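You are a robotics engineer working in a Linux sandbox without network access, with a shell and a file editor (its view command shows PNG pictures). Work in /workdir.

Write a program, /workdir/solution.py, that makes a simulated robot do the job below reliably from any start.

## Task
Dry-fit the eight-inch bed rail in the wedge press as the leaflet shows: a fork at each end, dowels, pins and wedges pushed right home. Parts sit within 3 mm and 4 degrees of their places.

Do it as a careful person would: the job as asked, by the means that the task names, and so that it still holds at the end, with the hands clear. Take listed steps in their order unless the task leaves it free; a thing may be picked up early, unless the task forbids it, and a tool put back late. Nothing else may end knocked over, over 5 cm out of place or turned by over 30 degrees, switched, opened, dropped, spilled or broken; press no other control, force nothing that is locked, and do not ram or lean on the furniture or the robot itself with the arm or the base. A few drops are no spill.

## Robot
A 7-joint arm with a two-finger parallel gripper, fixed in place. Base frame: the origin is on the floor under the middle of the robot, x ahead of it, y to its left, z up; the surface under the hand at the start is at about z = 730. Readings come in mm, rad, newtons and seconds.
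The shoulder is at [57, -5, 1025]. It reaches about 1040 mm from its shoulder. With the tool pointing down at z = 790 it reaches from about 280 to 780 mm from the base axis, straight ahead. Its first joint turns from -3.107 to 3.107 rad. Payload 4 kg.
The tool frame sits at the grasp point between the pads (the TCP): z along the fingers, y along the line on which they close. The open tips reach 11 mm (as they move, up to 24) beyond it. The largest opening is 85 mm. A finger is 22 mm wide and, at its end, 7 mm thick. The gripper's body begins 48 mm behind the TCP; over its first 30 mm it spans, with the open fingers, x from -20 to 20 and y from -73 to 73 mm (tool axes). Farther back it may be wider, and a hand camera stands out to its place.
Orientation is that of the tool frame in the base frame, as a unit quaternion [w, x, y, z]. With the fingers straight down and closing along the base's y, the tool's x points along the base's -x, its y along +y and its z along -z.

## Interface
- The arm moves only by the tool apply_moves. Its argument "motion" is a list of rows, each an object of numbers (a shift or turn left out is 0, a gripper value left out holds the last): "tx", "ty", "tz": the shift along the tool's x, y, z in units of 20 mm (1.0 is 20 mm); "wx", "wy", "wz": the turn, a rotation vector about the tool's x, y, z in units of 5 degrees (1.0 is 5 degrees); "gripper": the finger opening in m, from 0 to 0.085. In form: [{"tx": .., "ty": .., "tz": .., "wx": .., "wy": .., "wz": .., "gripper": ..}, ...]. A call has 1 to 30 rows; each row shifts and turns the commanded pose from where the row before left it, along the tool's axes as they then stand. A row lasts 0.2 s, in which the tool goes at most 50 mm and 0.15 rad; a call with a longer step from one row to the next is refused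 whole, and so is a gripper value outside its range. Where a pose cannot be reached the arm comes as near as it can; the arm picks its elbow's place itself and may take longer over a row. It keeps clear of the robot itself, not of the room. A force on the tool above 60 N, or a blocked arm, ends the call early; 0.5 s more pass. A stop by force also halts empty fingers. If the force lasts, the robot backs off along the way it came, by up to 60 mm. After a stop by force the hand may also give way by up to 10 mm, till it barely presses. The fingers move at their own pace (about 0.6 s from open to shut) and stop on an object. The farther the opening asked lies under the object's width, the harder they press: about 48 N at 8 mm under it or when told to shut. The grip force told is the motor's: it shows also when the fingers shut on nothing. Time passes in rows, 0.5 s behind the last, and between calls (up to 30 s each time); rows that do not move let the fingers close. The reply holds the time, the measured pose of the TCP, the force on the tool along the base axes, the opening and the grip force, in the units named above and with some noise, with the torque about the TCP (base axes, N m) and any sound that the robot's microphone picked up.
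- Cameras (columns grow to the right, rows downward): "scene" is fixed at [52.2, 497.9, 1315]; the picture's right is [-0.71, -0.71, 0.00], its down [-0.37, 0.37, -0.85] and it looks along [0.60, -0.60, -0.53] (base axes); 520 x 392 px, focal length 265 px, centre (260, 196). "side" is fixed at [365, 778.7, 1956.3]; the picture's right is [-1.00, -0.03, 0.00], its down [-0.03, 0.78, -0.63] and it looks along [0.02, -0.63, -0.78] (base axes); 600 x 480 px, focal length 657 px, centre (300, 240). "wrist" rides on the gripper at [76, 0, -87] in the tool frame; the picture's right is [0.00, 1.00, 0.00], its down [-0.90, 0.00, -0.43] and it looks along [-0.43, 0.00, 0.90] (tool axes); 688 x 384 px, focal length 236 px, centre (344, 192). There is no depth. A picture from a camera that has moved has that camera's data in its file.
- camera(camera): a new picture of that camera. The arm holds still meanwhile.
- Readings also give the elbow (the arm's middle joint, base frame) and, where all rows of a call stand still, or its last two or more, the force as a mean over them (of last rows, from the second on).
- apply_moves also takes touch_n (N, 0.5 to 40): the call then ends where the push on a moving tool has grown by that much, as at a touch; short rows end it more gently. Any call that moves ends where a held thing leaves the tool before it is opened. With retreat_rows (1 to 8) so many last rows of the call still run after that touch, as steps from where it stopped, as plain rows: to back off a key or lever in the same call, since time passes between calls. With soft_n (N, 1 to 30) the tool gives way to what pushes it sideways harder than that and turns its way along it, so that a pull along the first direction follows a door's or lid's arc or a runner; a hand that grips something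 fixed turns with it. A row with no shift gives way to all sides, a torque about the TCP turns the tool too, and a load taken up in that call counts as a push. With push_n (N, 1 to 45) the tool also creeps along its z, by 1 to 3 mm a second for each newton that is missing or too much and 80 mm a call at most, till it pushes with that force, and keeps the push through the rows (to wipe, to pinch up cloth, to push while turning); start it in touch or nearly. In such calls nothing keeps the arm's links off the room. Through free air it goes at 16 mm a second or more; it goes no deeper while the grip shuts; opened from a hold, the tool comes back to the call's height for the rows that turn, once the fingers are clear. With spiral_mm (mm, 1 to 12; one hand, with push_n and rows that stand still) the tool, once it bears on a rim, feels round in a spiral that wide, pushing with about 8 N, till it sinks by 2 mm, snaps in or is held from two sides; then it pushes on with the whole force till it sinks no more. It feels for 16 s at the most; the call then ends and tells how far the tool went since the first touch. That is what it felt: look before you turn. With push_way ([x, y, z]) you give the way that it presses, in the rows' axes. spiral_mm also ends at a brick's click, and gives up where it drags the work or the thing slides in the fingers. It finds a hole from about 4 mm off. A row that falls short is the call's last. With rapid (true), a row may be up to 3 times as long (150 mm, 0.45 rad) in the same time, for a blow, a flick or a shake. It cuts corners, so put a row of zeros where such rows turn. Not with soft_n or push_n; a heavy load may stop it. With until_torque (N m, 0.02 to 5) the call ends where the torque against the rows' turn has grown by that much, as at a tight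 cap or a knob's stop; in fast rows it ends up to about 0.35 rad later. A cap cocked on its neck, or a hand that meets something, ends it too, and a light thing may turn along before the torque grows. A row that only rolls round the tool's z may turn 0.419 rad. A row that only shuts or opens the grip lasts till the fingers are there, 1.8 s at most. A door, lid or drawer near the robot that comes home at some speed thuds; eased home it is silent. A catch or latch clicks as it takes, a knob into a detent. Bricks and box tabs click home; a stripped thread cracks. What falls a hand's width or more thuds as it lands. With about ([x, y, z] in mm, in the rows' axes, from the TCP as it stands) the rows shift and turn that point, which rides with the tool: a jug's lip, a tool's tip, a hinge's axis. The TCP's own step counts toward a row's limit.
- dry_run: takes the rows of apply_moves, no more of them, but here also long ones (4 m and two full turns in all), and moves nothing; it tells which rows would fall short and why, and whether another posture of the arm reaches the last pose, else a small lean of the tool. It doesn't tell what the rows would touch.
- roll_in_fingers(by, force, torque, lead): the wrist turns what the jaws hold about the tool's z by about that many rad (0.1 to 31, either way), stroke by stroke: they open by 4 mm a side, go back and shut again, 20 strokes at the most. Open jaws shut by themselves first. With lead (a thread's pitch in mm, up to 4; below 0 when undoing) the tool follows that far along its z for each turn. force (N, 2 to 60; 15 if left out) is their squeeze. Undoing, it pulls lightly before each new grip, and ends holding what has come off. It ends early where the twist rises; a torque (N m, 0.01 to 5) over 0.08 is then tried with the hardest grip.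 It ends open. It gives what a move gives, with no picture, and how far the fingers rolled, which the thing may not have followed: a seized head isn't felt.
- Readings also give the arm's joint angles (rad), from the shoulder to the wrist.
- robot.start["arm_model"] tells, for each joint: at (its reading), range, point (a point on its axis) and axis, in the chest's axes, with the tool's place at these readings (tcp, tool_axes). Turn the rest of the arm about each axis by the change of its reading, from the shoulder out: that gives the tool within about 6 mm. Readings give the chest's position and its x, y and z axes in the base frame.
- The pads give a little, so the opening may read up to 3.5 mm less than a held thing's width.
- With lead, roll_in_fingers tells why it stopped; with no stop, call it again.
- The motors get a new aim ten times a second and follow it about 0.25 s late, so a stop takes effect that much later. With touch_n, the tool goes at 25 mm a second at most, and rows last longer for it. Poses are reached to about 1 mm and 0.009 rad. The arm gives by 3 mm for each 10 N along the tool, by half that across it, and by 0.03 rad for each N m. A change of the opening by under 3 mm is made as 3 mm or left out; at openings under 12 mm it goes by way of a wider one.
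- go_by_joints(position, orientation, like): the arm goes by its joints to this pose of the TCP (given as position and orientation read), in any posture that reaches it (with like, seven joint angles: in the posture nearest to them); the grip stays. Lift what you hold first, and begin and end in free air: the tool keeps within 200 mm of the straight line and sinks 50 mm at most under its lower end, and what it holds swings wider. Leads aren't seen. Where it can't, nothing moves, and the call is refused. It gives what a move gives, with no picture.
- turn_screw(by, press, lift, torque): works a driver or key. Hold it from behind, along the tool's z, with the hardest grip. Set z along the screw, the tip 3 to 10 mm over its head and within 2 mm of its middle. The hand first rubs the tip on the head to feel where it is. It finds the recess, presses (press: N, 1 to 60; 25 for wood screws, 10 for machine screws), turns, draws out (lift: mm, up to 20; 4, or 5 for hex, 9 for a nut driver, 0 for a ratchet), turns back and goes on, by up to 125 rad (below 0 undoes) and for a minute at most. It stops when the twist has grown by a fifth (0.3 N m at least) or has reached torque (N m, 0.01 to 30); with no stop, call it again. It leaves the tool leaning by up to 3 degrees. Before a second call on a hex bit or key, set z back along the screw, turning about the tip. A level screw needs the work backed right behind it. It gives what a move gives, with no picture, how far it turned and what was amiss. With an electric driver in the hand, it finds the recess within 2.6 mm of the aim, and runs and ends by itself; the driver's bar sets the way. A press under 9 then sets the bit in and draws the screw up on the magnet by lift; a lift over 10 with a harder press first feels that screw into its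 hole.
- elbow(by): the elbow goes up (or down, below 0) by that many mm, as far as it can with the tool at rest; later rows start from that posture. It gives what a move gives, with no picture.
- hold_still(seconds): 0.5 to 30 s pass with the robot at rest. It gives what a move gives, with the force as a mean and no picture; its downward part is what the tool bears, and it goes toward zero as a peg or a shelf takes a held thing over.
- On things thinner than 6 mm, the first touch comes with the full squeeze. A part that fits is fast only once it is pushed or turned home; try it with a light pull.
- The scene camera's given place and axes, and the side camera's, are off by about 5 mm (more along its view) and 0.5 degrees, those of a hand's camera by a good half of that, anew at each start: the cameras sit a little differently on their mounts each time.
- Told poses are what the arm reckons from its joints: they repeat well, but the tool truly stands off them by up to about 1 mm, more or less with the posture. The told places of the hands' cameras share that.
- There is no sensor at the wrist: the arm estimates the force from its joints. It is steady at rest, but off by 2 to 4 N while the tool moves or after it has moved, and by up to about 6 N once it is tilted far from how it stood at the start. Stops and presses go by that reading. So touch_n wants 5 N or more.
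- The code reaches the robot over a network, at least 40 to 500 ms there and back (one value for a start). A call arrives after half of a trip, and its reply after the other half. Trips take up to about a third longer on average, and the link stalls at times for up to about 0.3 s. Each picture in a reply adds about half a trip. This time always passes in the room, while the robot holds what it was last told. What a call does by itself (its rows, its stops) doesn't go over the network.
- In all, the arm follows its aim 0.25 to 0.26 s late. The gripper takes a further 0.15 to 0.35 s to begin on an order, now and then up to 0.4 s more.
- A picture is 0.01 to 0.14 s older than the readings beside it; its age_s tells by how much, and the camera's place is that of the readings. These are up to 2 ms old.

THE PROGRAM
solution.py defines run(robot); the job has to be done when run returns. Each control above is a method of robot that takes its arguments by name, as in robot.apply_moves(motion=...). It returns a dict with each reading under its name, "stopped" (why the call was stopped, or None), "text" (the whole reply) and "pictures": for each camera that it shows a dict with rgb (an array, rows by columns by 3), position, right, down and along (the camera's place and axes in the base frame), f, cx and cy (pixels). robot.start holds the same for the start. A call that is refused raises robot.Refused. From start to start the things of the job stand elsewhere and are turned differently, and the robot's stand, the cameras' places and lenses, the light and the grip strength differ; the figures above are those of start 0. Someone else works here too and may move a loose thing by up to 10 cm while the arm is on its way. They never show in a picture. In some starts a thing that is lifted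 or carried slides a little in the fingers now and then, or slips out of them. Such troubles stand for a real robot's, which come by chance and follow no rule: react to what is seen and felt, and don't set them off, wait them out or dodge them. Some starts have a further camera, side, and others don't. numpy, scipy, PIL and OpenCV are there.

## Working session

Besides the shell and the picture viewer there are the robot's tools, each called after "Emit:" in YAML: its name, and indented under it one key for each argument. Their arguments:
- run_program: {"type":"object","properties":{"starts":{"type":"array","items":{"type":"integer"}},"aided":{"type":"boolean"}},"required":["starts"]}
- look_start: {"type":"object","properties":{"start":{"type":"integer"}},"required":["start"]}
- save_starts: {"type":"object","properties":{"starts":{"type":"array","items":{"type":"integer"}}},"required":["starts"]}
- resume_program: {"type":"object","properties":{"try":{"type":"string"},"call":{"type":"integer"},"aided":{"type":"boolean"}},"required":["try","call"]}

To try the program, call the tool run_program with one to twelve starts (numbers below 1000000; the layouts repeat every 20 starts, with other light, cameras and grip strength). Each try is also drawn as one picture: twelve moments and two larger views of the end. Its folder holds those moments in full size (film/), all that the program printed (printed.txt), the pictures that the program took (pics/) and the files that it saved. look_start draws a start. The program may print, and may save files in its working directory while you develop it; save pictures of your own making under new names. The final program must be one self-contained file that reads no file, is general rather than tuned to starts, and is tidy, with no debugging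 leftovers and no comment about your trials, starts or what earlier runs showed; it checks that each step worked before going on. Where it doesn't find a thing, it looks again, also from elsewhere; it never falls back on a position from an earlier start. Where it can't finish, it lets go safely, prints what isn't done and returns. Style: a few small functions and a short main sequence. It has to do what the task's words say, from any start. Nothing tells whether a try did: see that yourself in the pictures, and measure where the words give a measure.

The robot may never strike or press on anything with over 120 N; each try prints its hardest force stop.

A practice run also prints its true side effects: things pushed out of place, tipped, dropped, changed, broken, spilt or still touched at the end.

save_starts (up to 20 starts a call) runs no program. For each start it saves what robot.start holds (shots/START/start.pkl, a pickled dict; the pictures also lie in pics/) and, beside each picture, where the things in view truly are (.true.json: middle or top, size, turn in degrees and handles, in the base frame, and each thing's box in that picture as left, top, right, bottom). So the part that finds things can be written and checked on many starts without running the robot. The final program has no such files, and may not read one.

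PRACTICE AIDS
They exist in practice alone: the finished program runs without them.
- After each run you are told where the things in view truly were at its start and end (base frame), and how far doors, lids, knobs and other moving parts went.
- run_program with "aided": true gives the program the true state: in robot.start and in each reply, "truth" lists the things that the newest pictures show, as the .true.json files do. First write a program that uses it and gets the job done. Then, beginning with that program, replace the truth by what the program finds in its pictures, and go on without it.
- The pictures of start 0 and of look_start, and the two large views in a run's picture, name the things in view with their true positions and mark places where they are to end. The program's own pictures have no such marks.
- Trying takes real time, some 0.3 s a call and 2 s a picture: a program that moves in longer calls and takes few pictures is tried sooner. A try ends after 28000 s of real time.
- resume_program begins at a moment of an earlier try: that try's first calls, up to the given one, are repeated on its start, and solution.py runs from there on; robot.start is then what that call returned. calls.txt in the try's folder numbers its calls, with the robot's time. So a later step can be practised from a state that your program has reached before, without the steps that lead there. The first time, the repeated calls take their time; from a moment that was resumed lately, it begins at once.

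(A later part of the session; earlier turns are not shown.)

```bash
cd /workdir && cat src/c_*.py src/e_plan.py src/f_cell.py
```

```text
# ---------------------------------------------------------------- the arm

SHOULDER, UPPER_ARM, FOREARM, WRIST = np.array([60.0, 0.0, 1025.0]), 420.8, 314.4, 309.5
FINGER_GIVE = 0.06  # mm for each newton of a push


def bearing(place):
    return heading(place - SHOULDER)


def tool_angles(tool):
    """The yaw, tilt and lean of a tool pose, with the yaw unwrapped as the last joint turns."""
    x, y, z, w = Rotation.from_matrix((tool @ spin(x=180))[:3, :3]).as_quat()
    yaw = np.degrees(2 * np.arctan2(z, w))
    lean, tilt, _ = unframe(spin(x=180) @ spin(z=-yaw) @ tool)[3:]
    return np.array([bearing(tool[:3, 3]) + wrap(yaw - bearing(tool[:3, 3])), tilt, lean])


def forearm(tool):
    """Elbow and wrist for this tool pose, or None if the joints don't reach it with ease."""
    to_wrist = tool[:3, 3] - WRIST * tool[:3, 2] - SHOULDER
    span = norm(to_wrist)
    if not 256 < span < 726 or norm(to_wrist[:2]) < 150:
        return None
    across = unit(np.cross((0, 0, 1), to_wrist))
    along = (span ** 2 + UPPER_ARM ** 2 - FOREARM ** 2) / (2 * span)
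    elbow = unit(to_wrist) * along + np.cross(unit(to_wrist), across) * np.sqrt(UPPER_ARM ** 2 - along ** 2)
    lower = unit(to_wrist - elbow)
    hinge = np.cross(lower, tool[:3, 2])
    roll = np.degrees(np.arctan2(hinge @ tool[:3, 0], -hinge @ tool[:3, 1]))
    if hinge @ across < 0.12 or lower @ tool[:3, 2] < -0.39 or abs(roll) > 165:
        return None
    return SHOULDER + elbow, SHOULDER + to_wrist


def between(start, end, step, turn):
    """Tool poses after start up to end, at most step mm and turn degrees apart."""
    a, b = [np.r_[pose[:3, 3], tool_angles(pose)] for pose in (start, end)]
    n = int(np.ceil(max(norm((b - a)[:3]) / step, norm((b - a)[3:]) / turn, 1e-3)))
    return [tool_pose(v[:3], *v[3:]) for v in np.linspace(a, b, n + 1)[1:]]


class Arm:
    """Moves the tool through poses, and keeps track of the pose that it was last told."""

    def __init__(self, robot):
        self.robot = robot
        self.reading, self.offset = robot.start, np.eye(4)
        self.aim = self.tool

    @property
    def tool(self):
        pose = frame(self.reading["position"])
        pose[:3, :3] = Rotation.from_quat(np.roll(self.reading["orientation"], -1)).as_matrix()
        return self.offset @ pose

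    @property
    def opening(self):
        return self.reading["opening"]

    @property
    def force(self):
        return np.array(self.reading["wrist_force"])

    def register(self, offset):
        """Take this as the way from the told poses to the true ones."""
        self.aim, self.offset = offset @ inv(self.offset) @ self.aim, offset

    def follow(self, poses, **options):
        """Go through the poses, one a row. Tells whether the arm came through without a stop."""
        for first in range(0, len(poses), 30):
            rows, passed = [], [self.aim]
            for pose in poses[first:first + 30]:
                row = np.round(unframe(inv(self.aim) @ pose) / (20, 20, 20, 5, 5, 5), 2)
                rows.append(dict(zip(("tx", "ty", "tz", "wx", "wy", "wz"), row.tolist())))
                passed += [self.aim @ frame(row[:3] * 20 * k, row[3:] * 5 * k) for k in np.linspace(0, 1, 41)[1:]]
                self.aim = passed[-1]
            self.reading = self.robot.apply_moves(motion=rows, **options)
            if self.reading["stopped"] or "out of reach" in self.reading["text"]:
                place = self.tool[:3, 3]
                self.aim = min(passed, key=lambda pose: norm(pose[:3, 3] - place))
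                if norm(self.aim[:3, 3] - place) > 3:
                    self.aim = self.tool
                return False
        return True

    def move(self, *goals, step=30, turn=6.5, **options):
        """Go to the goals on straight lines."""
        legs = zip((self.aim,) + goals, goals)
        return self.follow([pose for a, b in legs for pose in between(a, b, step, turn)], **options)

    def settle(self):
        """In free air the tool stands at its aim, but for the arm's scatter."""
        misses = zip(unframe(inv(self.aim) @ self.tool).reshape(2, 3), (1.2, 0.6))
        self.aim = self.aim @ frame(*[miss * (0.35 if norm(miss) < scatter else 1) for miss, scatter in misses])

    def glide(self, *goals, **options):
        """Go through free air."""
        if not self.move(*goals, **options):
            raise Trouble(f"the arm was stopped on its way: {self.reading['stopped']}")
        self.settle()

    def shove(self, home, way, enough, limit):
        """Push toward home in small steps, and steer against the arm's sideways give. Gives the distance left.

        The push ends at the limit's force, or where less than enough is left and it meets a firm stop."""
        rest, ahead = self.force, (home - self.tool)[:3, 3] @ way
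        for _ in range(30):
            aim = frame((3 - ahead) * way) @ home @ inv(self.tool) @ self.aim
            moved, before = self.move(aim, step=5), ahead
            force, ahead = (rest - self.force) @ way, (home - self.tool)[:3, 3] @ way
            left = ahead + force * FINGER_GIVE
            print(f"  press {left:.1f}/{force:.0f}", moved, unframe(inv(home) @ self.tool), home[:3, :3].T @ (self.force - rest)) #D
            if not moved or force > limit or left < -4 or (left < enough and before - ahead < 1 and force > limit / 3):
                break
        return left

    def take_posture(self, pose):
        """Go to this pose by the joints, into the posture that the ways are planned for."""
        angle, told = bearing(pose[:3, 3]), inv(self.offset) @ pose
        with contextlib.suppress(self.robot.Refused):
            self.reading = self.robot.go_by_joints(
                position=told[:3, 3].tolist(),
                orientation=np.roll(Rotation.from_matrix(told[:3, :3]).as_quat(), 1).tolist(),
                like=np.radians([angle, 10, 0, 80, 0, 90, tool_angles(pose)[0] - angle]).tolist())
            self.aim = self.tool if self.reading["stopped"] else pose
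        print("  POSTURE", self.reading["joint angles"], unframe(inv(pose) @ self.tool), self.reading["stopped"]) #D

    def lift_elbow(self):
        """The ways are planned for an elbow that stands over the line from shoulder to wrist."""
        joints = forearm(self.aim)
        if joints and norm(self.reading["elbow"] - joints[0]) > 50:
            print("  ELBOW", self.robot.n, norm(self.reading["elbow"] - joints[0]), self.reading["joint angles"]) #D
            self.reading = self.robot.elbow(by=300)
            print("   ->", norm(self.reading["elbow"] - joints[0]), self.reading["joint angles"]) #D

    def set_fingers(self, opening):
        self.reading = self.robot.apply_moves(motion=[{"gripper": float(np.clip(opening, 0, 85)) / 1000}])

# ---------------------------------------------------------------- planning

MARGINS = (20, 12, 6, 3)
# The arm picks its elbow's place itself, so the forearm needs more room there than at the wrist.
FOREARM_ROOM = {PRESS: np.linspace(125, 50, 12), LEAFLET: np.linspace(125, 50, 12), WALL_AND_SHELVES: 50}


def polar(tool):
    return np.r_[bearing(tool[:3, 3]), norm((tool[:3, 3] - SHOULDER)[:2]), tool[2, 3], tool_angles(tool)]


def from_polar(angle, radius, z, yaw, tilt=0, lean=0):
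    return tool_pose(apply(frame((*SHOULDER[:2], z), (0, 0, angle)), (radius, 0, 0)), yaw, tilt, lean)


def lookout(angle, twist=0):
    """A pose that is high over everything on the bench."""
    return from_polar(angle, 360, BENCH_Z + 440, angle + twist, 10)


def raised(tool, z, upright=False):
    """The reachable pose at this height that is nearest to being straight over the tool."""
    angle, radius, _, yaw, tilt, lean = polar(tool)
    for r in np.linspace(radius, 430, int(abs(radius - 430) / 15) + 2):
        pose = from_polar(angle, r, z, yaw, *(() if upright else (tilt, lean)))
        if forearm(pose) is not None and forearm(shift(z=8) @ pose) is not None:
            break
    return pose


def arc(start, end):
    """Poses on a way round the robot, without the start."""
    a, b = polar(start), polar(end)
    return [from_polar(*v) for v in np.linspace(a, b, int(abs(b[0] - a[0]) / 15) + 2)[1:]]


class Space:
    """The room between obstacles, for the hand at some opening and what it holds."""

    def __init__(self, obstacles, opening, held=None):
        self.obstacles, self.hand, self.held = obstacles, gripper_shape(round(opening)), held

    def gap(self, tool):
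        """The least distance of the obstacles from the hand, the forearm and the held thing."""
        joints = forearm(tool)
        if joints is None:
            return -FAR
        bodies = [Thing("hand", self.hand, pose=tool), Thing("wrist", WRIST_SHAPE, pose=tool)]
        if self.held is not None:
            bodies.append(Thing(self.held.name, self.held.shape, pose=self.held.pose_at(tool)))
        link = np.linspace(*joints, 12)
        return min([body.gap(*self.obstacles) for body in bodies]
                   + [min(thing.shape.distance(apply(inv(thing.pose), link)) - FOREARM_ROOM[thing.shape])
                      for thing in self.obstacles if thing.shape in FOREARM_ROOM])

    def clear(self, poses, margin):
        steps = [p for a, b in zip(poses, poses[1:]) for p in between(a, b, 14, 4)]
        return all(self.gap(pose) > margin for k in (7, 3, 5, 1, 6, 2, 4, 0) for pose in steps[k::8])

    def climb(self, tool, z, margin, upright=False):
        """A way from the tool up to this height, straight or after a step aside, or None."""
        least = min(margin, self.gap(tool) - 1)
        steps = [(0, 0)] + list(itertools.product((25, 60), (180, 135, -135, 90, -90, 45, -45, 0)))
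        for distance, angle in steps:
            aside = frame(apply(spin(z=bearing(tool[:3, 3]) + angle), (distance, 0, 0))) @ tool
            way = [tool, aside, raised(aside, z, upright)]
            if self.gap(way[-1]) > margin and self.clear(way, least):
                return way
        return None

    def route(self, start, goal, floor):
        """Poses that lead to the goal and cross over as low as may be, but not under the floor."""
        heights = np.arange(max(start[2, 3], goal[2, 3], floor), BENCH_Z + 500, 35)
        for margin, z, upright in itertools.product(MARGINS, heights, (False, True)):
            up = self.climb(start, z, margin, upright)
            down = up and self.climb(goal, z, margin, upright)
            if down and self.clear(up[-1:] + arc(up[-1], down[-1]), margin):
                return up + up[-1:] + arc(up[-1], down[-1]) + down[::-1]
        raise Trouble("there is no clear way for the arm")

    def cost(self, poses):
        """How awkward these poses are: tight, steep, or with the last joint turned far."""
        steepness, gap = np.degrees(np.arccos(np.clip(-poses[0][2, 2], -1, 1))), 8
        for pose in poses:
            gap = min(gap, self.gap(pose)) if steepness < 65 else 0
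            if gap <= 1:
                return np.inf
        twist = abs(tool_angles(poses[0])[0] - bearing(poses[0][:3, 3]))
        return 3 * (8 - gap) + max(0, steepness - 35) / 3 + twist / 100


Plan = collections.namedtuple("Plan", "cost part pose hold")


def grasps(part, choices, obstacles):
    """Plans for picking the part up with those of the holds that there is room for. What was tried costs more."""
    for hold in choices:
        space, poses = Space(obstacles, hold.opening), [part.pose @ turn for turn in part.turns]
        costs = [space.cost([tool, tool @ shift(z=-22), tool @ shift(z=-45), shift(z=45) @ tool])
                 + sum(12 for old in part.tried if norm(unframe(inv(old) @ tool)) < 18) for tool in poses @ hold.tool]
        if min(costs) < np.inf:
            yield Plan(hold.penalty + min(costs), part, poses[np.argmin(costs)], hold)


def best_plan(picks, seat, obstacles):
    """The one of these plans that best suits the seat too, or None.

    Its pose is the part's, turned so that the hold sets it into the seat as it is."""
    best = Plan(np.inf, None, None, None)
    for cost, part, pose, hold in picks:
        if hold.penalty >= best.cost:
            break
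        for turn in seat.turns if cost < best.cost else ():
            total = cost + Space(obstacles, hold.width + 8).cost([on @ turn @ hold.tool for on in seat.path()[::-1]])
            if total < best.cost:
                best = Plan(total, part, pose @ inv(turn), hold._replace(tool=turn @ hold.tool))
    return best if best.part else None


def plan_fitting(part, seat, obstacles):
    """The best plan that takes the part straight to the seat, or None."""
    return best_plan(grasps(part, part.holds, obstacles), seat, obstacles)

# ---------------------------------------------------------------- the work cell

class Seat:
    """Where a part belongs on its base.

    lead: the shifts from there that lead to it, the last one at its mouth.  short: how far from home
    the fingers let go of it.  enough: how far from home it may be let go of, to be pushed home."""

    def __init__(self, kind, base, place, lead, turns=HALF_TURN, short=0, enough=4):
        self.kind, self.base, self.place, self.lead, self.turns = kind, base, place, np.array(lead, float), turns
        self.way, self.short, self.enough = -np.round(unit(self.lead[-1])), short, enough
        self.part = None

    def pose(self, away=(0, 0, 0)):
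        return self.base.pose @ frame(away) @ self.place

    @property
    def direction(self):
        return self.base.pose[:3, :3] @ self.way

    def path(self):
        return [self.pose(away) for away in self.lead] + [self.pose(-self.short * self.way)]

    def offset(self, pose):
        """How a part at this pose stands off the seat, along and about the base's axes."""
        place = frame(self.place[:3, 3])
        return unframe(inv(self.base.pose @ place) @ pose @ inv(self.place) @ place)

    def left(self, pose):
        """How far a part at this pose has still to go in."""
        return -self.offset(pose)[:3] @ self.way

    def catch(self, part):
        """Take a part as set in that has come to lie well in the seat. Tells whether it has."""
        left = (apply(self.pose(), part.shape.middle) - part.centre) @ self.direction
        if part.name == self.kind and -3 < left < self.enough and part.lies_as(self.pose(-left * self.way), 3):
            self.part, part.pose = part, self.pose(-left * self.way)
        return self.part is part


def make_seats(press, wide):
    """The seats in the order of the leaflet."""
    fork_z = BASE_TOP + WIDE + NARROW - FORK_SLOT
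    batten_z = fork_z + FORK_HEIGHT
    return (
        [Seat("wide board", press, shift(z=BASE_TOP), [(0, 66, 62), (0, 0, 62), (0, 0, 44)], enough=20)]
        + [Seat("dowel", wide, shift(x, 0, WIDE - 22), [(-np.sign(x) * 12, 0, 62), (0, 0, 28)], short=6, enough=10)
           for x in DOWEL_HOLES]
        + [Seat("narrow board", wide, shift(z=WIDE), [(0, 66, 42), (0, 0, 42), (0, 0, 28)], enough=12)]
        + [Seat("fork", press, shift(a * FORK_X, 0, fork_z), [(-a * 30, 0, 115), (0, 0, 96)], enough=20) for a in BOTH]
        + [Seat("batten", press, shift(z=batten_z), [(0, 0, 85), (0, 0, 66)], enough=12)]
        + [Seat("pin", press, frame((a * POST_X, POST_FRONT, PIN_Z), (0, 0, 90)),
                [(0, 100, 0), (0, 79, 0)], ROLLS, enough=20) for a in BOTH]
        + [Seat("wedge", press, frame((a * POST_OUTER, 0, batten_z + BATTEN_HEIGHT), (0, 0, 90 - a * 90)),
                [(a * 78, 0, 16), (a * 72, 0, 2)], [np.eye(4)], short=20, enough=28) for a in BOTH])


class Cell:
    """The robot with what it knows of the bench."""

    def __init__(self, robot):
        self.arm, self.parts = Arm(robot), make_parts()
        self.press, self.leaflet = Thing("press", PRESS, PINE), Thing("leaflet", LEAFLET)
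        self.block, self.cradle = Thing("dowel block", DOWEL_BLOCK, BEECH), Thing("pin cradle", PIN_CRADLE, BEECH)
        self.bench, self.walls, self.rack = Thing("bench", BENCH), Thing("walls", WALL_AND_SHELVES), Thing("rack", RACK)
        self.room = [self.bench, self.walls, self.rack, Thing("robot", ROBOT_COLUMN, pose=np.eye(4))]
        self.sight = Sight([self.press, self.leaflet, self.block, self.cradle] + self.parts,
                           inv(self.arm.tool) @ camera_pose(robot.start["pictures"]["wrist"]))
        self.seats = make_seats(self.press, self.parts[0])
        self.held, self.first_views = None, []

    @property
    def slipped(self):
        return self.held is not None and self.arm.opening < self.held.hold.width - 4.5

    def loose(self, kind=None):
        return [part for part in self.parts
                if kind in (None, part.name) and all(seat.part is not part for seat in self.seats)]

    def obstacles(self, *but):
        return [t for t in self.room + self.sight.things if t.pose is not None and t.grip is None and t not in but]

    def space(self):
        return Space(self.obstacles(), self.arm.opening, self.held)

    def tool_at(self, seat, away=(0, 0, 0)):
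        """The tool pose that has the held part this far from its seat."""
        return seat.pose(away) @ inv(self.held.grip)

    def shifted_to(self, seat, away):
        """The aim that brings the held part there by a mere shift, as the arm scatters anew with each turn."""
        aim = self.arm.aim.copy()
        aim[:3, 3] = seat.pose(away)[:3, 3] - self.arm.tool[:3, :3] @ self.held.grip[:3, 3]
        return aim

    def go_round(self, goal, floor):
        """Go round the obstacles, in stages that are short enough to keep the elbow up."""
        way = [self.arm.aim] + self.space().route(self.arm.aim, goal, floor)
        poses = [pose for a, b in zip(way, way[1:]) if not np.allclose(a, b) for pose in between(a, b, 30, 6.5)]
        for first in range(0, len(poses), 8):
            self.arm.lift_elbow()
            self.arm.glide(*poses[first:first + 8])

    def travel(self, goal, floor=BENCH_Z + 170):
        """Go to the goal. An upper arm that has rolled over is first rolled back, high over the bench."""
        if abs(self.arm.reading["joint angles"][2]) > 1.8 and not (self.held and self.held.long):
            self.go_round(lookout(bearing(self.arm.aim[:3, 3])), floor)
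            self.arm.take_posture(self.arm.aim)
        self.go_round(goal, floor)

    def look(self):
        """Take a picture, and learn from the press in it where the tool stands."""
        picture = self.arm.robot.camera(camera="wrist")["pictures"]["wrist"]
        told = camera_pose(picture) @ inv(self.sight.told_mount)
        view = View(picture, told, self.arm.opening)
        if self.first_views:
            known = self.press.pose
            self.sight.refine(self.press, [view], np.repeat([0.4, 0.03], 3), (3, 2, 1.5))
            self.arm.register(known @ inv(self.press.pose))
            self.press.pose = known
            view.tool = view.hand.pose = self.arm.offset @ told
        return view

    def views_from(self, poses):
        """Views from those of the poses that there is room for."""
        for pose in poses:
            if self.space().gap(pose) > 15:
                with contextlib.suppress(Trouble):
                    self.travel(pose)
                yield self.look()

    def views_of(self, place, height, yaws=None):
        """Views of a place from this height over it or more, from those sides that the arm gets to."""
        for yaw in bearing(place) + np.array([135, 45, -45, -135]) if yaws is None else yaws:
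            poses = (raised(tool_pose(place, yaw) @ shift(0.4 * (z - place[2]) - 60), z)
                     for z in np.arange(min(place[2] + height, BENCH_Z + 400), BENCH_Z + 440, 30))
            yield from itertools.islice(self.views_from(poses), 1)

    def places(self):
        """Places from over which the whole bench is seen."""
        return apply(self.press.pose, [(-350, 70, 0), (-90, 90, 0), (170, 90, 0), (300, -90, 0), (40, -150, 0)])
```

```bash
cd /workdir && cat src/h_job.py
```

```text
# ---------------------------------------------------------------- handling parts

PECKS = ((0, 0), (-1, 0), (1, 0), (0, 1.1), (0, -1.1), (-2, 0), (2, 0), (-3.5, 0), (3.5, 0))


def spot(cell, part, pose):
    """A seat for setting the part down at this pose."""
    mouth = 42 if part.long else 8 if pose is not part.origin else 20
    return Seat(part.name, cell.press, inv(cell.press.pose) @ pose, [(0, 0, mouth + 32), (0, 0, mouth)], HALF_TURN[:1])


def open_poses(part, rest, press, obstacles):
    """Poses of the part on the open bench, from where it is easily gripped, the nearest first."""
    space, parked, middle = Space(obstacles, 85), copy.copy(part), apply(rest, part.shape.middle) * (1, 1, 0)
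    places = apply(press.pose, np.mgrid[-470:340:50, -170:191:40, 0:1].reshape(3, -1).T)
    for place, yaw in itertools.product(sorted(places, key=lambda place: norm(place - part.centre)), range(0, 360, 45)):
        parked.pose = frame(place, (0, 0, heading(press.pose[:3, 0]) + yaw)) @ frame(-middle) @ rest
        over = (tool_pose(parked.centre + (0, 0, 45), heading(parked.pose[:3, 1]) + side) for side in CROSSWISE)
        if parked.gap(*[t for t in obstacles if t.name != "bench"]) > 28 and min(map(space.gap, over)) > 15:
            yield parked.pose


def parkings(cell, part, rest, obstacles):
    """Plans and places for setting the part down in the open in this way."""
    choices = [hold for hold in part.spare if (rest @ hold.tool)[2, 2] < -0.42]
    picks = [plan for plan in grasps(part, choices, obstacles)
             if Space([part], plan.hold.opening).gap(plan.pose @ plan.hold.tool) > 1]
    for pose in open_poses(part, rest, cell.press, obstacles) if picks else ():
        if plan := best_plan(picks, spot(cell, part, pose), obstacles):
            yield plan, spot(cell, part, pose)


def park_upright(cell, part):
    """A plan and a spot for setting the part down upright in the open, or None."""
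    choices = (choice for rest in part.uprights for choice in parkings(cell, part, rest, cell.obstacles(part)))
    return min(itertools.islice(choices, 12), key=lambda choice: choice[0].cost, default=None)


def park_lying(cell, part, seat, rests, obstacles):
    """A plan and a spot for laying a part down in the first of these ways, to be turned on by the others, or None."""
    parked = copy.copy(part)
    for plan, parking in itertools.islice(parkings(cell, part, rests[0], obstacles), 60) if rests else ():
        parked.pose = parking.pose()
        if (plan_fitting(parked, seat, obstacles) or any(parkings(cell, parked, part.lies[0], obstacles))
                or park_lying(cell, parked, seat, rests[1:], obstacles)):
            return plan, parking
    return None


def park(cell, part, seat):
    """A plan and a spot that bring a part nearer to a good grip: upright, tipped over, or just into the open."""
    tipped, obstacles = part.lies[1:2], cell.obstacles(part)
    return (park_upright(cell, part) or park_lying(cell, part, seat, tipped, obstacles)
            or park_lying(cell, part, seat, [part.lie(part.pose)] + tipped, obstacles))


def choose(cell, seat):
    """The next plan and its goal, if any: the seat, else a spot for a part that is hard to grip or is in its way."""
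    parts = cell.loose(seat.kind)
    plans = filter(None, (plan_fitting(part, seat, cell.obstacles(part)) for part in parts))
    plan = next(plans, None) if len(parts) > 2 else min(plans, key=lambda plan: plan.cost, default=None)
    if plan:
        return plan, seat
    beside = sorted((part for part in cell.loose() if 25 > part.gap(*parts) and part not in parts),
                    key=lambda part: part.gap(*parts))
    choices = itertools.chain((park(cell, part, seat) for part in parts), (park_upright(cell, part) for part in beside))
    return next(filter(None, choices), (None, None))


def drags(cell, part):
    """Ways to draw a part over the bench with the shut fingers on its top: their worth, the tool's pose, the shift."""
    obstacles, moved = cell.obstacles(part), copy.copy(part)
    others, space = [thing for thing in obstacles if thing is not cell.bench], Space(obstacles, 0)
    column = apply(part.pose, part.shape.core) + np.outer(np.arange(60), (0, 0, 1))
    top = column[np.argmax(part.shape.distance(apply(inv(part.pose), column)) > 0)]
    tools = [tool_pose(top, heading(cell.press.pose[:3, 0]) + yaw, tilt) @ shift(z=-finger_reach(0) - abs(tilt) / 5)
             for tilt in (0, 20, -20, 40, -40) for yaw in range(0, 360, 45)]
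    for angle in range(0, 360, 20):
        for distance in range(10, 101, 10):
            slide = frame(apply(spin(z=angle), (distance, 0, 0)))
            moved.pose = slide @ part.pose
            gap, below = moved.gap(*others), np.r_[moved.centre[:2], BENCH_Z - 20]
            if gap < min(3, part.gap(*others) - 1) or cell.bench.distance([below]) > -19:
                break
            free = (tool for tool in tools if space.cost([tool, slide @ tool, shift(z=30) @ tool]) < np.inf)
            for tool in itertools.islice(free, distance in (40, 70, 100)):
                yield gap - abs(polar(slide @ tool)[1] - 480) / 6 - distance / 20, tool, slide


def drag(cell, part):
    """Draw a part that no grip gets at into the open."""
    arm, (_, tool, slide) = cell.arm, max(drags(cell, part), key=lambda way: way[0], default=(0, None, None))
    if tool is None:
        raise Stuck(f"the {part.name} can't be gripped")
    arm.set_fingers(0)
    cell.travel(shift(z=30) @ tool, 0)
    arm.move(shift(z=-10) @ tool, touch_n=6)
    print("  DRAG", arm.robot.n, part.name, slide[:3, 3], (arm.tool - tool)[:3, 3], arm.force) #D
    arm.move(shift(z=-3) @ arm.aim, shift(z=-3) @ slide @ arm.aim, step=2.5, touch_n=20)
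    print("   ->", (arm.tool - slide @ tool)[:3, 3], arm.force, arm.reading["stopped"]) #D
    part.pose, part.lost = slide @ part.pose, True
    arm.glide(shift(z=30) @ arm.aim)


def approach(cell, part, hold):
    """Bring the open fingers near a part, and see on the way just where it lies."""
    cell.arm.set_fingers(hold.opening)
    near = part.pose @ hold.tool @ shift(z=-45)
    if part.long:
        sides = heading(part.pose[:3, 0]) + np.array(CROSSWISE)
        views = cell.views_of(part.centre, 180, sorted(sides, key=lambda yaw: abs(wrap(yaw - bearing(part.centre)))))
    else:
        ways = (cell.space().climb(near, max(near[2, 3] + 50, BENCH_Z + 170), margin) for margin in MARGINS)
        cell.travel(next(filter(None, ways), [near])[-1])
        views = [cell.look()]
    for view in itertools.islice(views, 1):
        confirm(cell, part, view)
    cell.travel(part.pose @ hold.tool @ shift(z=-45), 0)
    confirm(cell, part, cell.look(), not part.long)


def take(cell, plan):
    """Pick up a part."""
    arm, (_, part, part.pose, hold) = cell.arm, plan
    print("  hold", part.name, round(plan.cost, 1), tool_angles(part.pose @ hold.tool), hold.opening) #D
    part.tried += (part.pose @ hold.tool,)
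    approach(cell, part, hold)
    arm.move(part.pose @ hold.tool @ shift(z=-25), part.pose @ hold.tool, touch_n=10)
    if norm((arm.tool - part.pose @ hold.tool)[:3, 3]) < 3.5:
        arm.set_fingers(0)
    print("  shut", arm.opening, arm.reading["gripper_force"], arm.force) #D
    if not -4.5 < arm.opening - hold.width < 2:
        arm.set_fingers(hold.opening)
        arm.glide(arm.aim @ shift(z=-45))
        lose(part)
    view = cell.look()
    off = unframe(inv(view.tool) @ part.pose @ hold.tool)
    part.grip = frame(off[:3] * (1, 0, 1), off[3:] * (0, 1, 0)) @ inv(hold.tool)
    part.hold, part.origin, cell.held = hold, part.pose, part
    cell.sight.refine(part, [view], (hold.play ** 0.5, 0.4, 1, 0.01, 0.7 * hold.play, 0.1), (4, 2.5, 1.5, 1.5))
    arm.glide(shift(z=20) @ arm.aim, step=10)
    arm.glide(shift(z=25) @ arm.aim)
    if check_grip(cell)[1] > 12:
        if part.long:
            lower(cell)
        raise Trouble(f"the {part.name} has slid too far in the fingers")


def check_grip(cell):
    """See how the part sits in the fingers. Gives the view, and how far the part has moved in them."""
    part, before = cell.held, cell.held.grip
    if cell.slipped:
        raise Trouble(f"the {part.name} has slipped out")
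    view = cell.look()
    cell.sight.refit_held(part, view)
    moved = norm(apply(part.grip, part.shape.corners) - apply(before, part.shape.corners), axis=1).max()
    print("   grip", cell.arm.robot.n, part.name, round(moved, 1), unframe(inv(before @ part.pivot(view.tool)) @ part.grip @ part.pivot(view.tool)), cell.arm.opening) #D
    if moved > 2.5: print("  SLID", cell.arm.robot.n, part.name, round(moved, 1)) #D
    return view, moved


def bring(cell, seat):
    """Carry the held part to the mouth of its seat, and anew if it gets caught because it has slid."""
    cell.travel(cell.tool_at(seat, seat.lead[0]))
    for away in seat.lead[1:]:
        check_grip(cell)
        if not cell.arm.move(cell.tool_at(seat, away), touch_n=8):
            if check_grip(cell)[1] > 4:
                return bring(cell, seat)
            raise Trouble(f"the {seat.kind} met something on its way")
        cell.arm.settle()


def feel_in(cell, seat, aside):
    """Feel the held part into its seat from a little aside, as far as it goes with ease. Gives the way left."""
    arm, part, mouth = cell.arm, cell.held, seat.lead[-1]
    view, moved = check_grip(cell)
    if seat.base is not cell.press:
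        cell.sight.refine(seat.base, [view], (0.5, 0.4, 0.1, 0.05, 0.02, 0.05), (2.5, 1.5, 1.5))
    if moved > 1:
        arm.glide(cell.tool_at(seat, mouth + aside))
    print("  mouth", seat.offset(arm.tool @ part.grip) - np.r_[mouth, 0, 0, 0]) #D
    start, rest = cell.shifted_to(seat, mouth + aside), arm.force
    goal = cell.shifted_to(seat, (mouth * (seat.way == 0) + aside) / 2 - seat.short * seat.way)
    if arm.move(start, frame(12 * seat.direction) @ start, step=1.5, touch_n=8):
        caught = seat.base is cell.press and (rest - arm.force) @ seat.direction > 3.5
        if not part.long or (not caught and check_grip(cell)[1] < 3.5):
            arm.move(frame(2.5 * seat.direction) @ goal, touch_n=9)
    way_left = (goal - arm.tool)[:3, 3]
    left, entered = way_left @ seat.direction, -mouth @ seat.way - seat.short - (14 if part.long else 10)
    print("  in", seat.kind, aside, seat.offset(arm.tool @ part.grip), arm.force, str(arm.reading["stopped"])[:20]) #D
    if 4 < left < entered and norm(np.cross(way_left, seat.direction)) < 3:
        left = arm.shove(goal, seat.direction, 4, 24)
        arm.move(frame(-left * seat.direction) @ goal)
    return left + seat.short


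def enter(cell, seat):
    """Bring the held part into its seat, far enough to let go of it."""
    bring(cell, seat)
    for aside in np.array(PECKS) @ np.eye(3)[seat.way == 0][::1 if cell.held.long else -1]:
        if feel_in(cell, seat, aside) < seat.enough and not cell.slipped:
            return
        cell.arm.glide(cell.tool_at(seat, seat.lead[-1] + aside))
    raise Trouble(f"the {seat.kind} doesn't go in")


def let_go(cell):
    """Open the fingers and draw them clear of the part."""
    arm, part, cell.held = cell.arm, cell.held, None
    part.pose, part.grip = arm.tool @ part.grip, None
    arm.set_fingers(part.hold.width + 8)
    arm.glide(next(tool for tool in (arm.aim @ shift(z=-back) for back in itertools.count(25, 5))
                   if part.gap(Thing("hand", gripper_shape(0), pose=tool)) > 4))


def set_down(cell, place):
    """Set the held part down. It has to be found anew, as it may settle in another way."""
    enter(cell, place)
    cell.held.lost = True
    let_go(cell)


def lower(cell):
    """Set the held part straight down."""
    cell.arm.move(shift(z=BENCH_Z - cell.arm.aim[2, 3]) @ cell.arm.aim, touch_n=8)
    cell.held.lost = True
    let_go(cell)


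def put_back(cell, part):
    """Set the held part down where it came from, else on the open bench, else straight down."""
    obstacles, to_tool = cell.obstacles(), inv(part.grip)
    others = (pose for pose in open_poses(part, part.lie(part.origin), cell.press, obstacles)
              if Space(obstacles, cell.arm.opening).cost([pose @ to_tool, shift(z=75) @ pose @ to_tool]) < np.inf)
    for pose in itertools.chain([part.origin], itertools.islice(others, 2)):
        with contextlib.suppress(Trouble):
            check_grip(cell)
            set_down(cell, spot(cell, part, pose))
        if cell.held is None or cell.slipped:
            return
    lower(cell)


def empty_hand(cell):
    """After a trouble: put the held part back, or take note that it has slipped out."""
    part = cell.held
    if part is not None:
        put_back(cell, part)
    if cell.slipped:
        part.pose, part.grip, part.lost, cell.held = cell.arm.tool @ part.grip, None, True, None
        part.pose = landing(cell, part)


def plan_poke(cell, seat):
    """The best tool pose at which the shut fingers touch the back of the part when it is home."""
    back, way, tips = apply(seat.pose(), seat.part.back), seat.direction, finger_reach(0)
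    along = way if seat.way[2] == 0 else cell.press.pose[:3, 0]
    space, pokes = Space(cell.obstacles(seat.part), 0), []
    for side, tilt in itertools.product(BOTH, range(-25, 26, 5)):
        yaw, slope = heading(side * along), np.tan(np.radians(side * tilt))
        if seat.way[2]:
            poke = tool_pose(back, yaw, tilt) @ shift(z=-tips - 3 * abs(slope))
        else:
            poke = tool_pose(back + 15 * (way * min(0, slope) - (0, 0, 1)), yaw, tilt) @ shift(-11.3 * side, 0, -tips)
        cost = space.cost([poke, frame(-(seat.enough + 6) * way) @ poke])
        pokes.append((cost + abs(tilt) + abs(tool_angles(poke) - tool_angles(cell.arm.aim))[0] / 60, poke))
    return min(pokes, key=lambda choice: choice[0])[1]


def press_home(cell, seat):
    """Push the part in with the shut fingers. Tells whether they felt it stop at home."""
    arm, part, way = cell.arm, seat.part, seat.direction
    poke, left = plan_poke(cell, seat), seat.left(part.pose)
    arm.set_fingers(0)
    cell.travel(frame(-(left + 7) * way) @ poke, 0)
    for _ in range(4):
        arm.move(frame(-(min(left, 6) + 1 if seat.kind == "wedge" else left + 1) * way) @ poke, step=5)
        left = arm.shove(poke, way, 2.5, 50 if seat.way[2] else 24)
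        arm.move(frame(-(max(left, 0) + 8) * way) @ poke)
        arm.settle()
        if left < 2.5:
            break
    arm.glide(shift(z=30) @ arm.aim)
    part.pose = frame(-max(left, 0) * way) @ seat.pose()
    return -4 < left < 2.5


# ---------------------------------------------------------------- the job

def fill(cell, seat):
    """Put a part into the seat. One that can't be gripped for it is first set down in a better way."""
    for _ in range(5):
        for part in (part for part in cell.parts if part.lost):
            find(cell, part)
            if seat.catch(part):
                print("  CAUGHT", part.name, seat.left(part.pose)) #D
                return
        plan, goal = choose(cell, seat)
        if plan is None:
            drag(cell, cell.loose(seat.kind)[0])
            continue
        if goal is not seat: print("  PARK", plan.part.name, goal.place[:3, 3], goal.place[2, :3]) #D
        take(cell, plan)
        if goal is seat:
            enter(cell, seat)
            seat.part = plan.part
            let_go(cell)
            return
        set_down(cell, goal)
    raise Stuck(f"the {seat.kind} can't be gripped for its place")


def is_home(cell, seat):
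    """Push the part home where that is needed, and check it. A fork that stands aside is to be placed again."""
    pushed = seat.kind in ("dowel", "pin", "wedge")
    felt = (pushed or seat.left(seat.part.pose) > 2.5) and press_home(cell, seat)
    if felt and pushed:
        return True
    if abs(inspect(cell, seat)[0]) > 2.3 and seat.kind == "fork":
        seat.part = None
        return False
    return felt or (not pushed and seat.left(seat.part.pose) < 2.5)


def complete(cell, seat):
    """Fit a part into the seat, and try again after a trouble."""
    for _ in range(7):
        try:
            empty_hand(cell)
            if seat.part is None or seat.part.lost:
                seat.part = None
                fill(cell, seat)
            if is_home(cell, seat):
                seat.part.pose = seat.part.pose if seat.kind == "wide board" else seat.pose()
                return
        except Trouble as trouble:
            print("  TROUBLE", cell.arm.robot.n, trouble, cell.arm.opening) #D
            print(f"Trying again: {trouble}.")
    raise Stuck(f"the {seat.kind} doesn't go home")


def withdraw(cell):
    """Set down what is still held, and take the hand up and clear."""
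    cell.arm.aim = cell.arm.tool
    with contextlib.suppress(Trouble):
        empty_hand(cell)
    cell.travel(raised(cell.arm.aim, BENCH_Z + 400, True))


def run(robot):
    cell = Cell(robot)
    left = list(cell.seats)
    try:
        survey(cell)
        while left:
            complete(cell, left[0])
            left.pop(0)
    except (Stuck, Trouble, robot.Refused) as reason:
        print(f"Stopped: {reason}. Not fitted: {', '.join(seat.kind for seat in left)}.")
    try:
        withdraw(cell)
    except (Trouble, robot.Refused) as reason:
        print(f"The hand is not clear: {reason}.")
```

```bash
cd /workdir && cat src/g_find.py; cat o53.py o54.py o60.py
```

```text
# ---------------------------------------------------------------- finding things

# Tool places, yaws and tilts in the press's frame.
VIEWPOINTS = (((-250, 150, 400), 150, 15), ((-380, 60, 350), 180, 10), ((-130, 0, 370), 180, 20),
              ((130, 0, 370), 180, 0), ((250, 110, 400), -150, 15), ((0, 60, 370), -90, 0),
              ((-200, 110, 400), -60, 15), ((-130, 0, 370), 0, 0), ((130, 0, 370), 0, 0),
              ((330, 40, 380), 0, 20), ((60, 130, 400), 20, 15))


def calibrate(cell, views):
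    """Fit the press and the camera's mount to the views. Tells whether they bear the press out."""
    sight, press = cell.sight, cell.press
    if press.pose[:2, 1] @ (press.centre - SHOULDER)[:2] > 0:
        press.pose = press.pose @ spin(z=180)
    press.pose[2, 3], sight.mount, sight.clarity = BENCH_Z, sight.told_mount, 1.0
    sight.refine(press, views, (10, 10, 0.03, 0.2, 0.2, 5), (10, 8, 6, 5, 4, 3, 2.5, 1.5, 1.5), (3, 0.4))
    sight.clarity = sight.merit(press, views)
    print("  PRESS", sight.clarity, unframe(press.pose), len(views)) #D
    cell.bench.pose = cell.walls.pose = cell.rack.pose = press.pose
    return sight.clarity > 0.5


def find_press(cell):
    """Look for the press from where the hand starts, then from elsewhere. Gives views from all round it."""
    arm, sight, press, start = cell.arm, cell.sight, cell.press, bearing(cell.arm.aim[:3, 3])
    arm.move(shift(z=max(0, BENCH_Z + 440 - arm.aim[2, 3])) @ arm.aim)
    arm.take_posture(lookout(start, -120))
    views = []
    for angle in (start, start / 2 - 20, start / 2 + 20, 50):
        cell.bench.pose = cell.walls.pose = cell.rack.pose = press.pose = None
        views += cell.views_from(lookout(angle, twist) for twist in (-120, 0, 120))
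        sight.balance(views)
        if sight.search(press, views, shift(300, -100, BENCH_Z), (500, 700)) and calibrate(cell, views):
            stands = [polar(press.pose @ tool_pose(place, yaw, tilt)) for place, yaw, tilt in VIEWPOINTS]
            around = list(cell.views_from(from_polar(a, np.clip(r, 330, 560), *rest) for a, r, *rest in stands))
            if around and calibrate(cell, around):
                sight.balance(around)
                return around
    raise Stuck("the press is not found")


def survey(cell):
    """Find the press and the things round it, with further views for what isn't seen at once."""
    sight, views = cell.sight, find_press(cell)
    ground, places = cell.press.pose, list(cell.places())
    cell.first_views = views
    fits = [sight.ranked(cell.leaflet, views, [(1, ground @ shift(x, -80))])[0] for x in range(-520, -300, 10)]
    cell.leaflet.pose = max(fits, key=lambda fit: fit[0])[1]
    for thing in [cell.block, cell.cradle] + [part for part in cell.parts if part.name != "dowel"]:
        while sight.search(thing, views, ground @ shift(-50), (600, 300)) < 0.42:
            thing.pose = None
            if not places:
                raise Stuck(f"the {thing.name} is not found")
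            views += cell.views_of(places.pop(), 340)
        print("  found", thing.name, round(sight.merit(thing, views), 2), unframe(inv(ground) @ thing.pose)) #D
        cell.block.hides_others = cell.cradle.hides_others = False
    for dowel, place in zip(cell.loose("dowel"), DOWEL_SEATS):
        dowel.pose = cell.block.pose @ frame(place)


def lose(part):
    part.lost = True
    raise Trouble(f"the {part.name} is not where it was")


def confirm(cell, part, view, ends=True):
    """Refit a part where it was seen last. The ends of a long one may be out of view."""
    before = part.pose
    cell.sight.refine(part, [view], (10 if ends else 0.1, 10, 0.3, 0.03, 0.03, 10))
    merit = min(cell.sight.merit(part, [view], axis) for axis in (None, 0 if ends and part.long else None))
    print("   sees", cell.arm.robot.n, part.name, round(merit, 2), unframe(inv(before) @ part.pose)) #D
    if merit < 0.38:
        part.pose = before
        lose(part)


def landing(cell, part):
    """The pose that the part has when it has dropped straight down."""
    falling, obstacles = copy.copy(part), cell.obstacles(part)
    while falling.gap(*obstacles) > -1.5 and falling.centre[2] > BENCH_Z:
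        falling.pose = shift(z=-1.5) @ falling.pose
    return shift(z=2) @ falling.pose


def evidence(cell, part, views, former):
    """How much better these views show the part than the first views do, or than chance near a former place."""
    stayed = any(norm(part.centre - apply(pose, part.shape.middle)) < part.shape.radius / 2
                 and abs(pose[:3, 2] @ part.pose[:3, 2]) > 0.7 for pose in former)
    others, may_fit_holes = cell.obstacles(part, cell.leaflet), stayed or part.axis.any()
    solid = [other for other in others if not may_fit_holes or other.name in (part.name, "bench")]
    buried = not stayed and min(other.distance(apply(part.pose, [part.shape.core])) for other in others) < 2.5
    if buried or part.gap(*others) > 6 or part.gap(*solid) < -2.8:
        return 0
    return cell.sight.merit(part, views) - min(cell.sight.merit(part, cell.first_views), 0.3 if stayed else 1)


def candidates(cell, part, views, place, hints):
    """Lists of poses of a part near this place: as hinted or flat on the bench, then on or against other things."""
    sight, span = cell.sight, (170 + part.shape.radius,) * 2
    guesses = [guess for rest in part.lies + [part.rest]
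               for guess in sight.guesses(part, views, frame(place), span, rest, cell.first_views)]
    yield sight.ranked(part, views, [(1, pose) for pose in hints] + guesses, tries=14)
    for low, high in () if part.long else ((4.5, 110), (BASE_TOP + WIDE + 5, 270)):
        places = place + np.mgrid[-170:171:4, -170:171:4, low:high:4].reshape(3, -1).T
        yield sight.ranked(part, views, sight.tumbled(part, views, places), (5, 5, 5, 10, 10, 10), 30)


def by_place(part, fits):
    """The poses of the likely fits, in groups that have the part at about the same place, the best first."""
    groups = {}
    for _, part.pose in sorted((fit for fit in fits if fit[0] > 0.18), key=lambda fit: -fit[0]):
        place = next((place for place in groups if norm(place - part.centre) < part.shape.radius / 2), part.centre)
        groups.setdefault(tuple(place), []).append(part.pose)
    return list(groups.items())


def sightings(cell, part, places, former):
    """Evidence and pose of what may be the part near these places, each time checked from close by."""
    for height, place in itertools.product((330, 190), places):
        part.pose = None
        far = list(cell.views_of(place, height))
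        views = list(far)
        for fits in candidates(cell, part, views, place, former) if far else ():
            fits = [(evidence(cell, part, views, former), part.pose) for _, part.pose in fits]
            print("   flat", [(round(float(m), 2), apply(inv(cell.press.pose) @ p, part.shape.middle).round()) for m, p in sorted(fits, key=lambda fit: -fit[0])[:3]]) #D
            for centre, poses in by_place(part, fits)[:2]:
                part.pose, rivals = poses[0], []
                close = list(cell.views_of(np.array(centre), 70 + 1.2 * part.shape.radius))
                views += close
                for part.pose in poses[:5]:
                    cell.sight.fit_freely(part, close + far)
                    rivals.append((evidence(cell, part, close + far, former), part.pose))
                    print("  find", cell.arm.robot.n, part.name, round(cell.sight.merit(part, close + far), 2), round(rivals[-1][0], 2), apply(inv(cell.press.pose), part.centre), part.pose[2, :3]) #D
                yield max(rivals, key=lambda fit: fit[0])


def find(cell, part):
    """Look for a part that has been moved or has fallen: round where it was seen last, then all over the bench."""
    last, former = np.r_[part.centre[:2], BENCH_Z], [pose for pose in (part.pose, part.origin) if pose is not None]
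    cell.travel(raised(cell.arm.aim, BENCH_Z + 360, True))
    cell.arm.set_fingers(85)
    best = 0.2, None
    for places in [last], sorted(cell.places(), key=lambda place: norm(place - last)):
        for sighting in sightings(cell, part, places, former) if best[0] < 0.3 else ():
            best = max(best, sighting, key=lambda fit: fit[0])
            if best[0] > 0.42:
                break
    part.pose, part.lost = best[1], False
    if part.pose is None:
        raise Stuck(f"the {part.name} is not found")


def inspect(cell, seat):
    """See how a part stands off its seat."""
    part, before = seat.part, seat.part.pose
    for view in cell.views_of(part.centre, 130, heading(cell.press.pose[:3, 0]) + np.array([-90, 0, 180])):
        cell.sight.refine(part, [view], (2 if part.long else 5, 0.05, 1, 0.1, 0.3, 0.1))
        merit = cell.sight.merit(part, [view])
        print("  seated", cell.arm.robot.n, part.name, round(merit, 2), seat.offset(part.pose)) #D
        if merit > 0.45:
            return seat.offset(part.pose)
        part.pose = before
    lose(part)
exec(open('o43.py').read())
rows=[]; dev=[]
for run in sorted(glob.glob('runs/04[578]*')):
    fs=sorted(glob.glob(run+'/look_*.pkl'))[14:]
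    for f in fs:
        p,t,d=pickle.load(open(f,'rb')); j=forearm(t)
        if j is None or d['things'][1]['pose'] is None: continue
        press=d['things'][0]['pose']; link=np.linspace(*j,12); real=np.linspace(d['reading']['elbow'],j[1],12)
        dev.append(norm(real[0]-link[0])); g=[]
        for sh,pose in ((PRESS,press),(LEAFLET,d['things'][1]['pose']),(WALL_AND_SHELVES,press)):
            g.append(((sh.distance(apply(inv(pose),link))-np.linspace(140,50,12)).min(),sh.distance(apply(inv(pose),real)).min()-45))
        rows.append((run[5:],int(f[-8:-4]),np.array(g)))
print('elbow dev',np.percentile(dev,[50,90,99,100]).round(),len(dev))
for k,name in enumerate(('press','leaflet','walls')):
    R=sorted(rows,key=lambda r:r[2][k,0])[:12]; print(name,[(r[0][9:],r[1],*r[2][k].round().astype(int).tolist()) for r in R])
    R=sorted(rows,key=lambda r:r[2][k,1])[:5]; print('   real',[(r[0][9:],r[1],*r[2][k].round().astype(int).tolist()) for r in R])
from mc import *
def job3(a):
    k,lay=a; paths={int(re.search(r'start(\d+)',p)[1])%20:p for p in sorted(glob.glob(f'runs/0[34][1357]*/state_{k}.pkl'))}
    c=cell_from(paths[lay]); seat=c.seats[k]
    try: pl,goal=choose(c,seat)
    except Stuck: return f'{lay}:STUCK'
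    return f'{lay}:{pl.cost:.0f}{"" if goal is seat else "PARK"}'
with Pool(2) as p:
    for k in range(15): print(k,*p.map(job3,[(k,l) for l in range(20)],1),flush=True)
exec(open('o43.py').read())
for f in sorted(glob.glob('runs/056_start542/look_1[678]*.pkl')):
    p,t,d=pickle.load(open(f,'rb')); j=forearm(t); P=inv(d['things'][0]['pose'])
    e=apply(P,d['reading']['elbow'])
    if e[1]>300 and e[0]<-150: print(f[-8:-4],'tool',apply(P,t[:3,3]).round(),tool_angles(t).round(),'elbow',e.round(),'planned',j and apply(P,j[0]).round(),'wrist',j and apply(P,j[1]).round(),np.round(d['reading']['joint angles'],2))
print(apply(P,SHOULDER))
```

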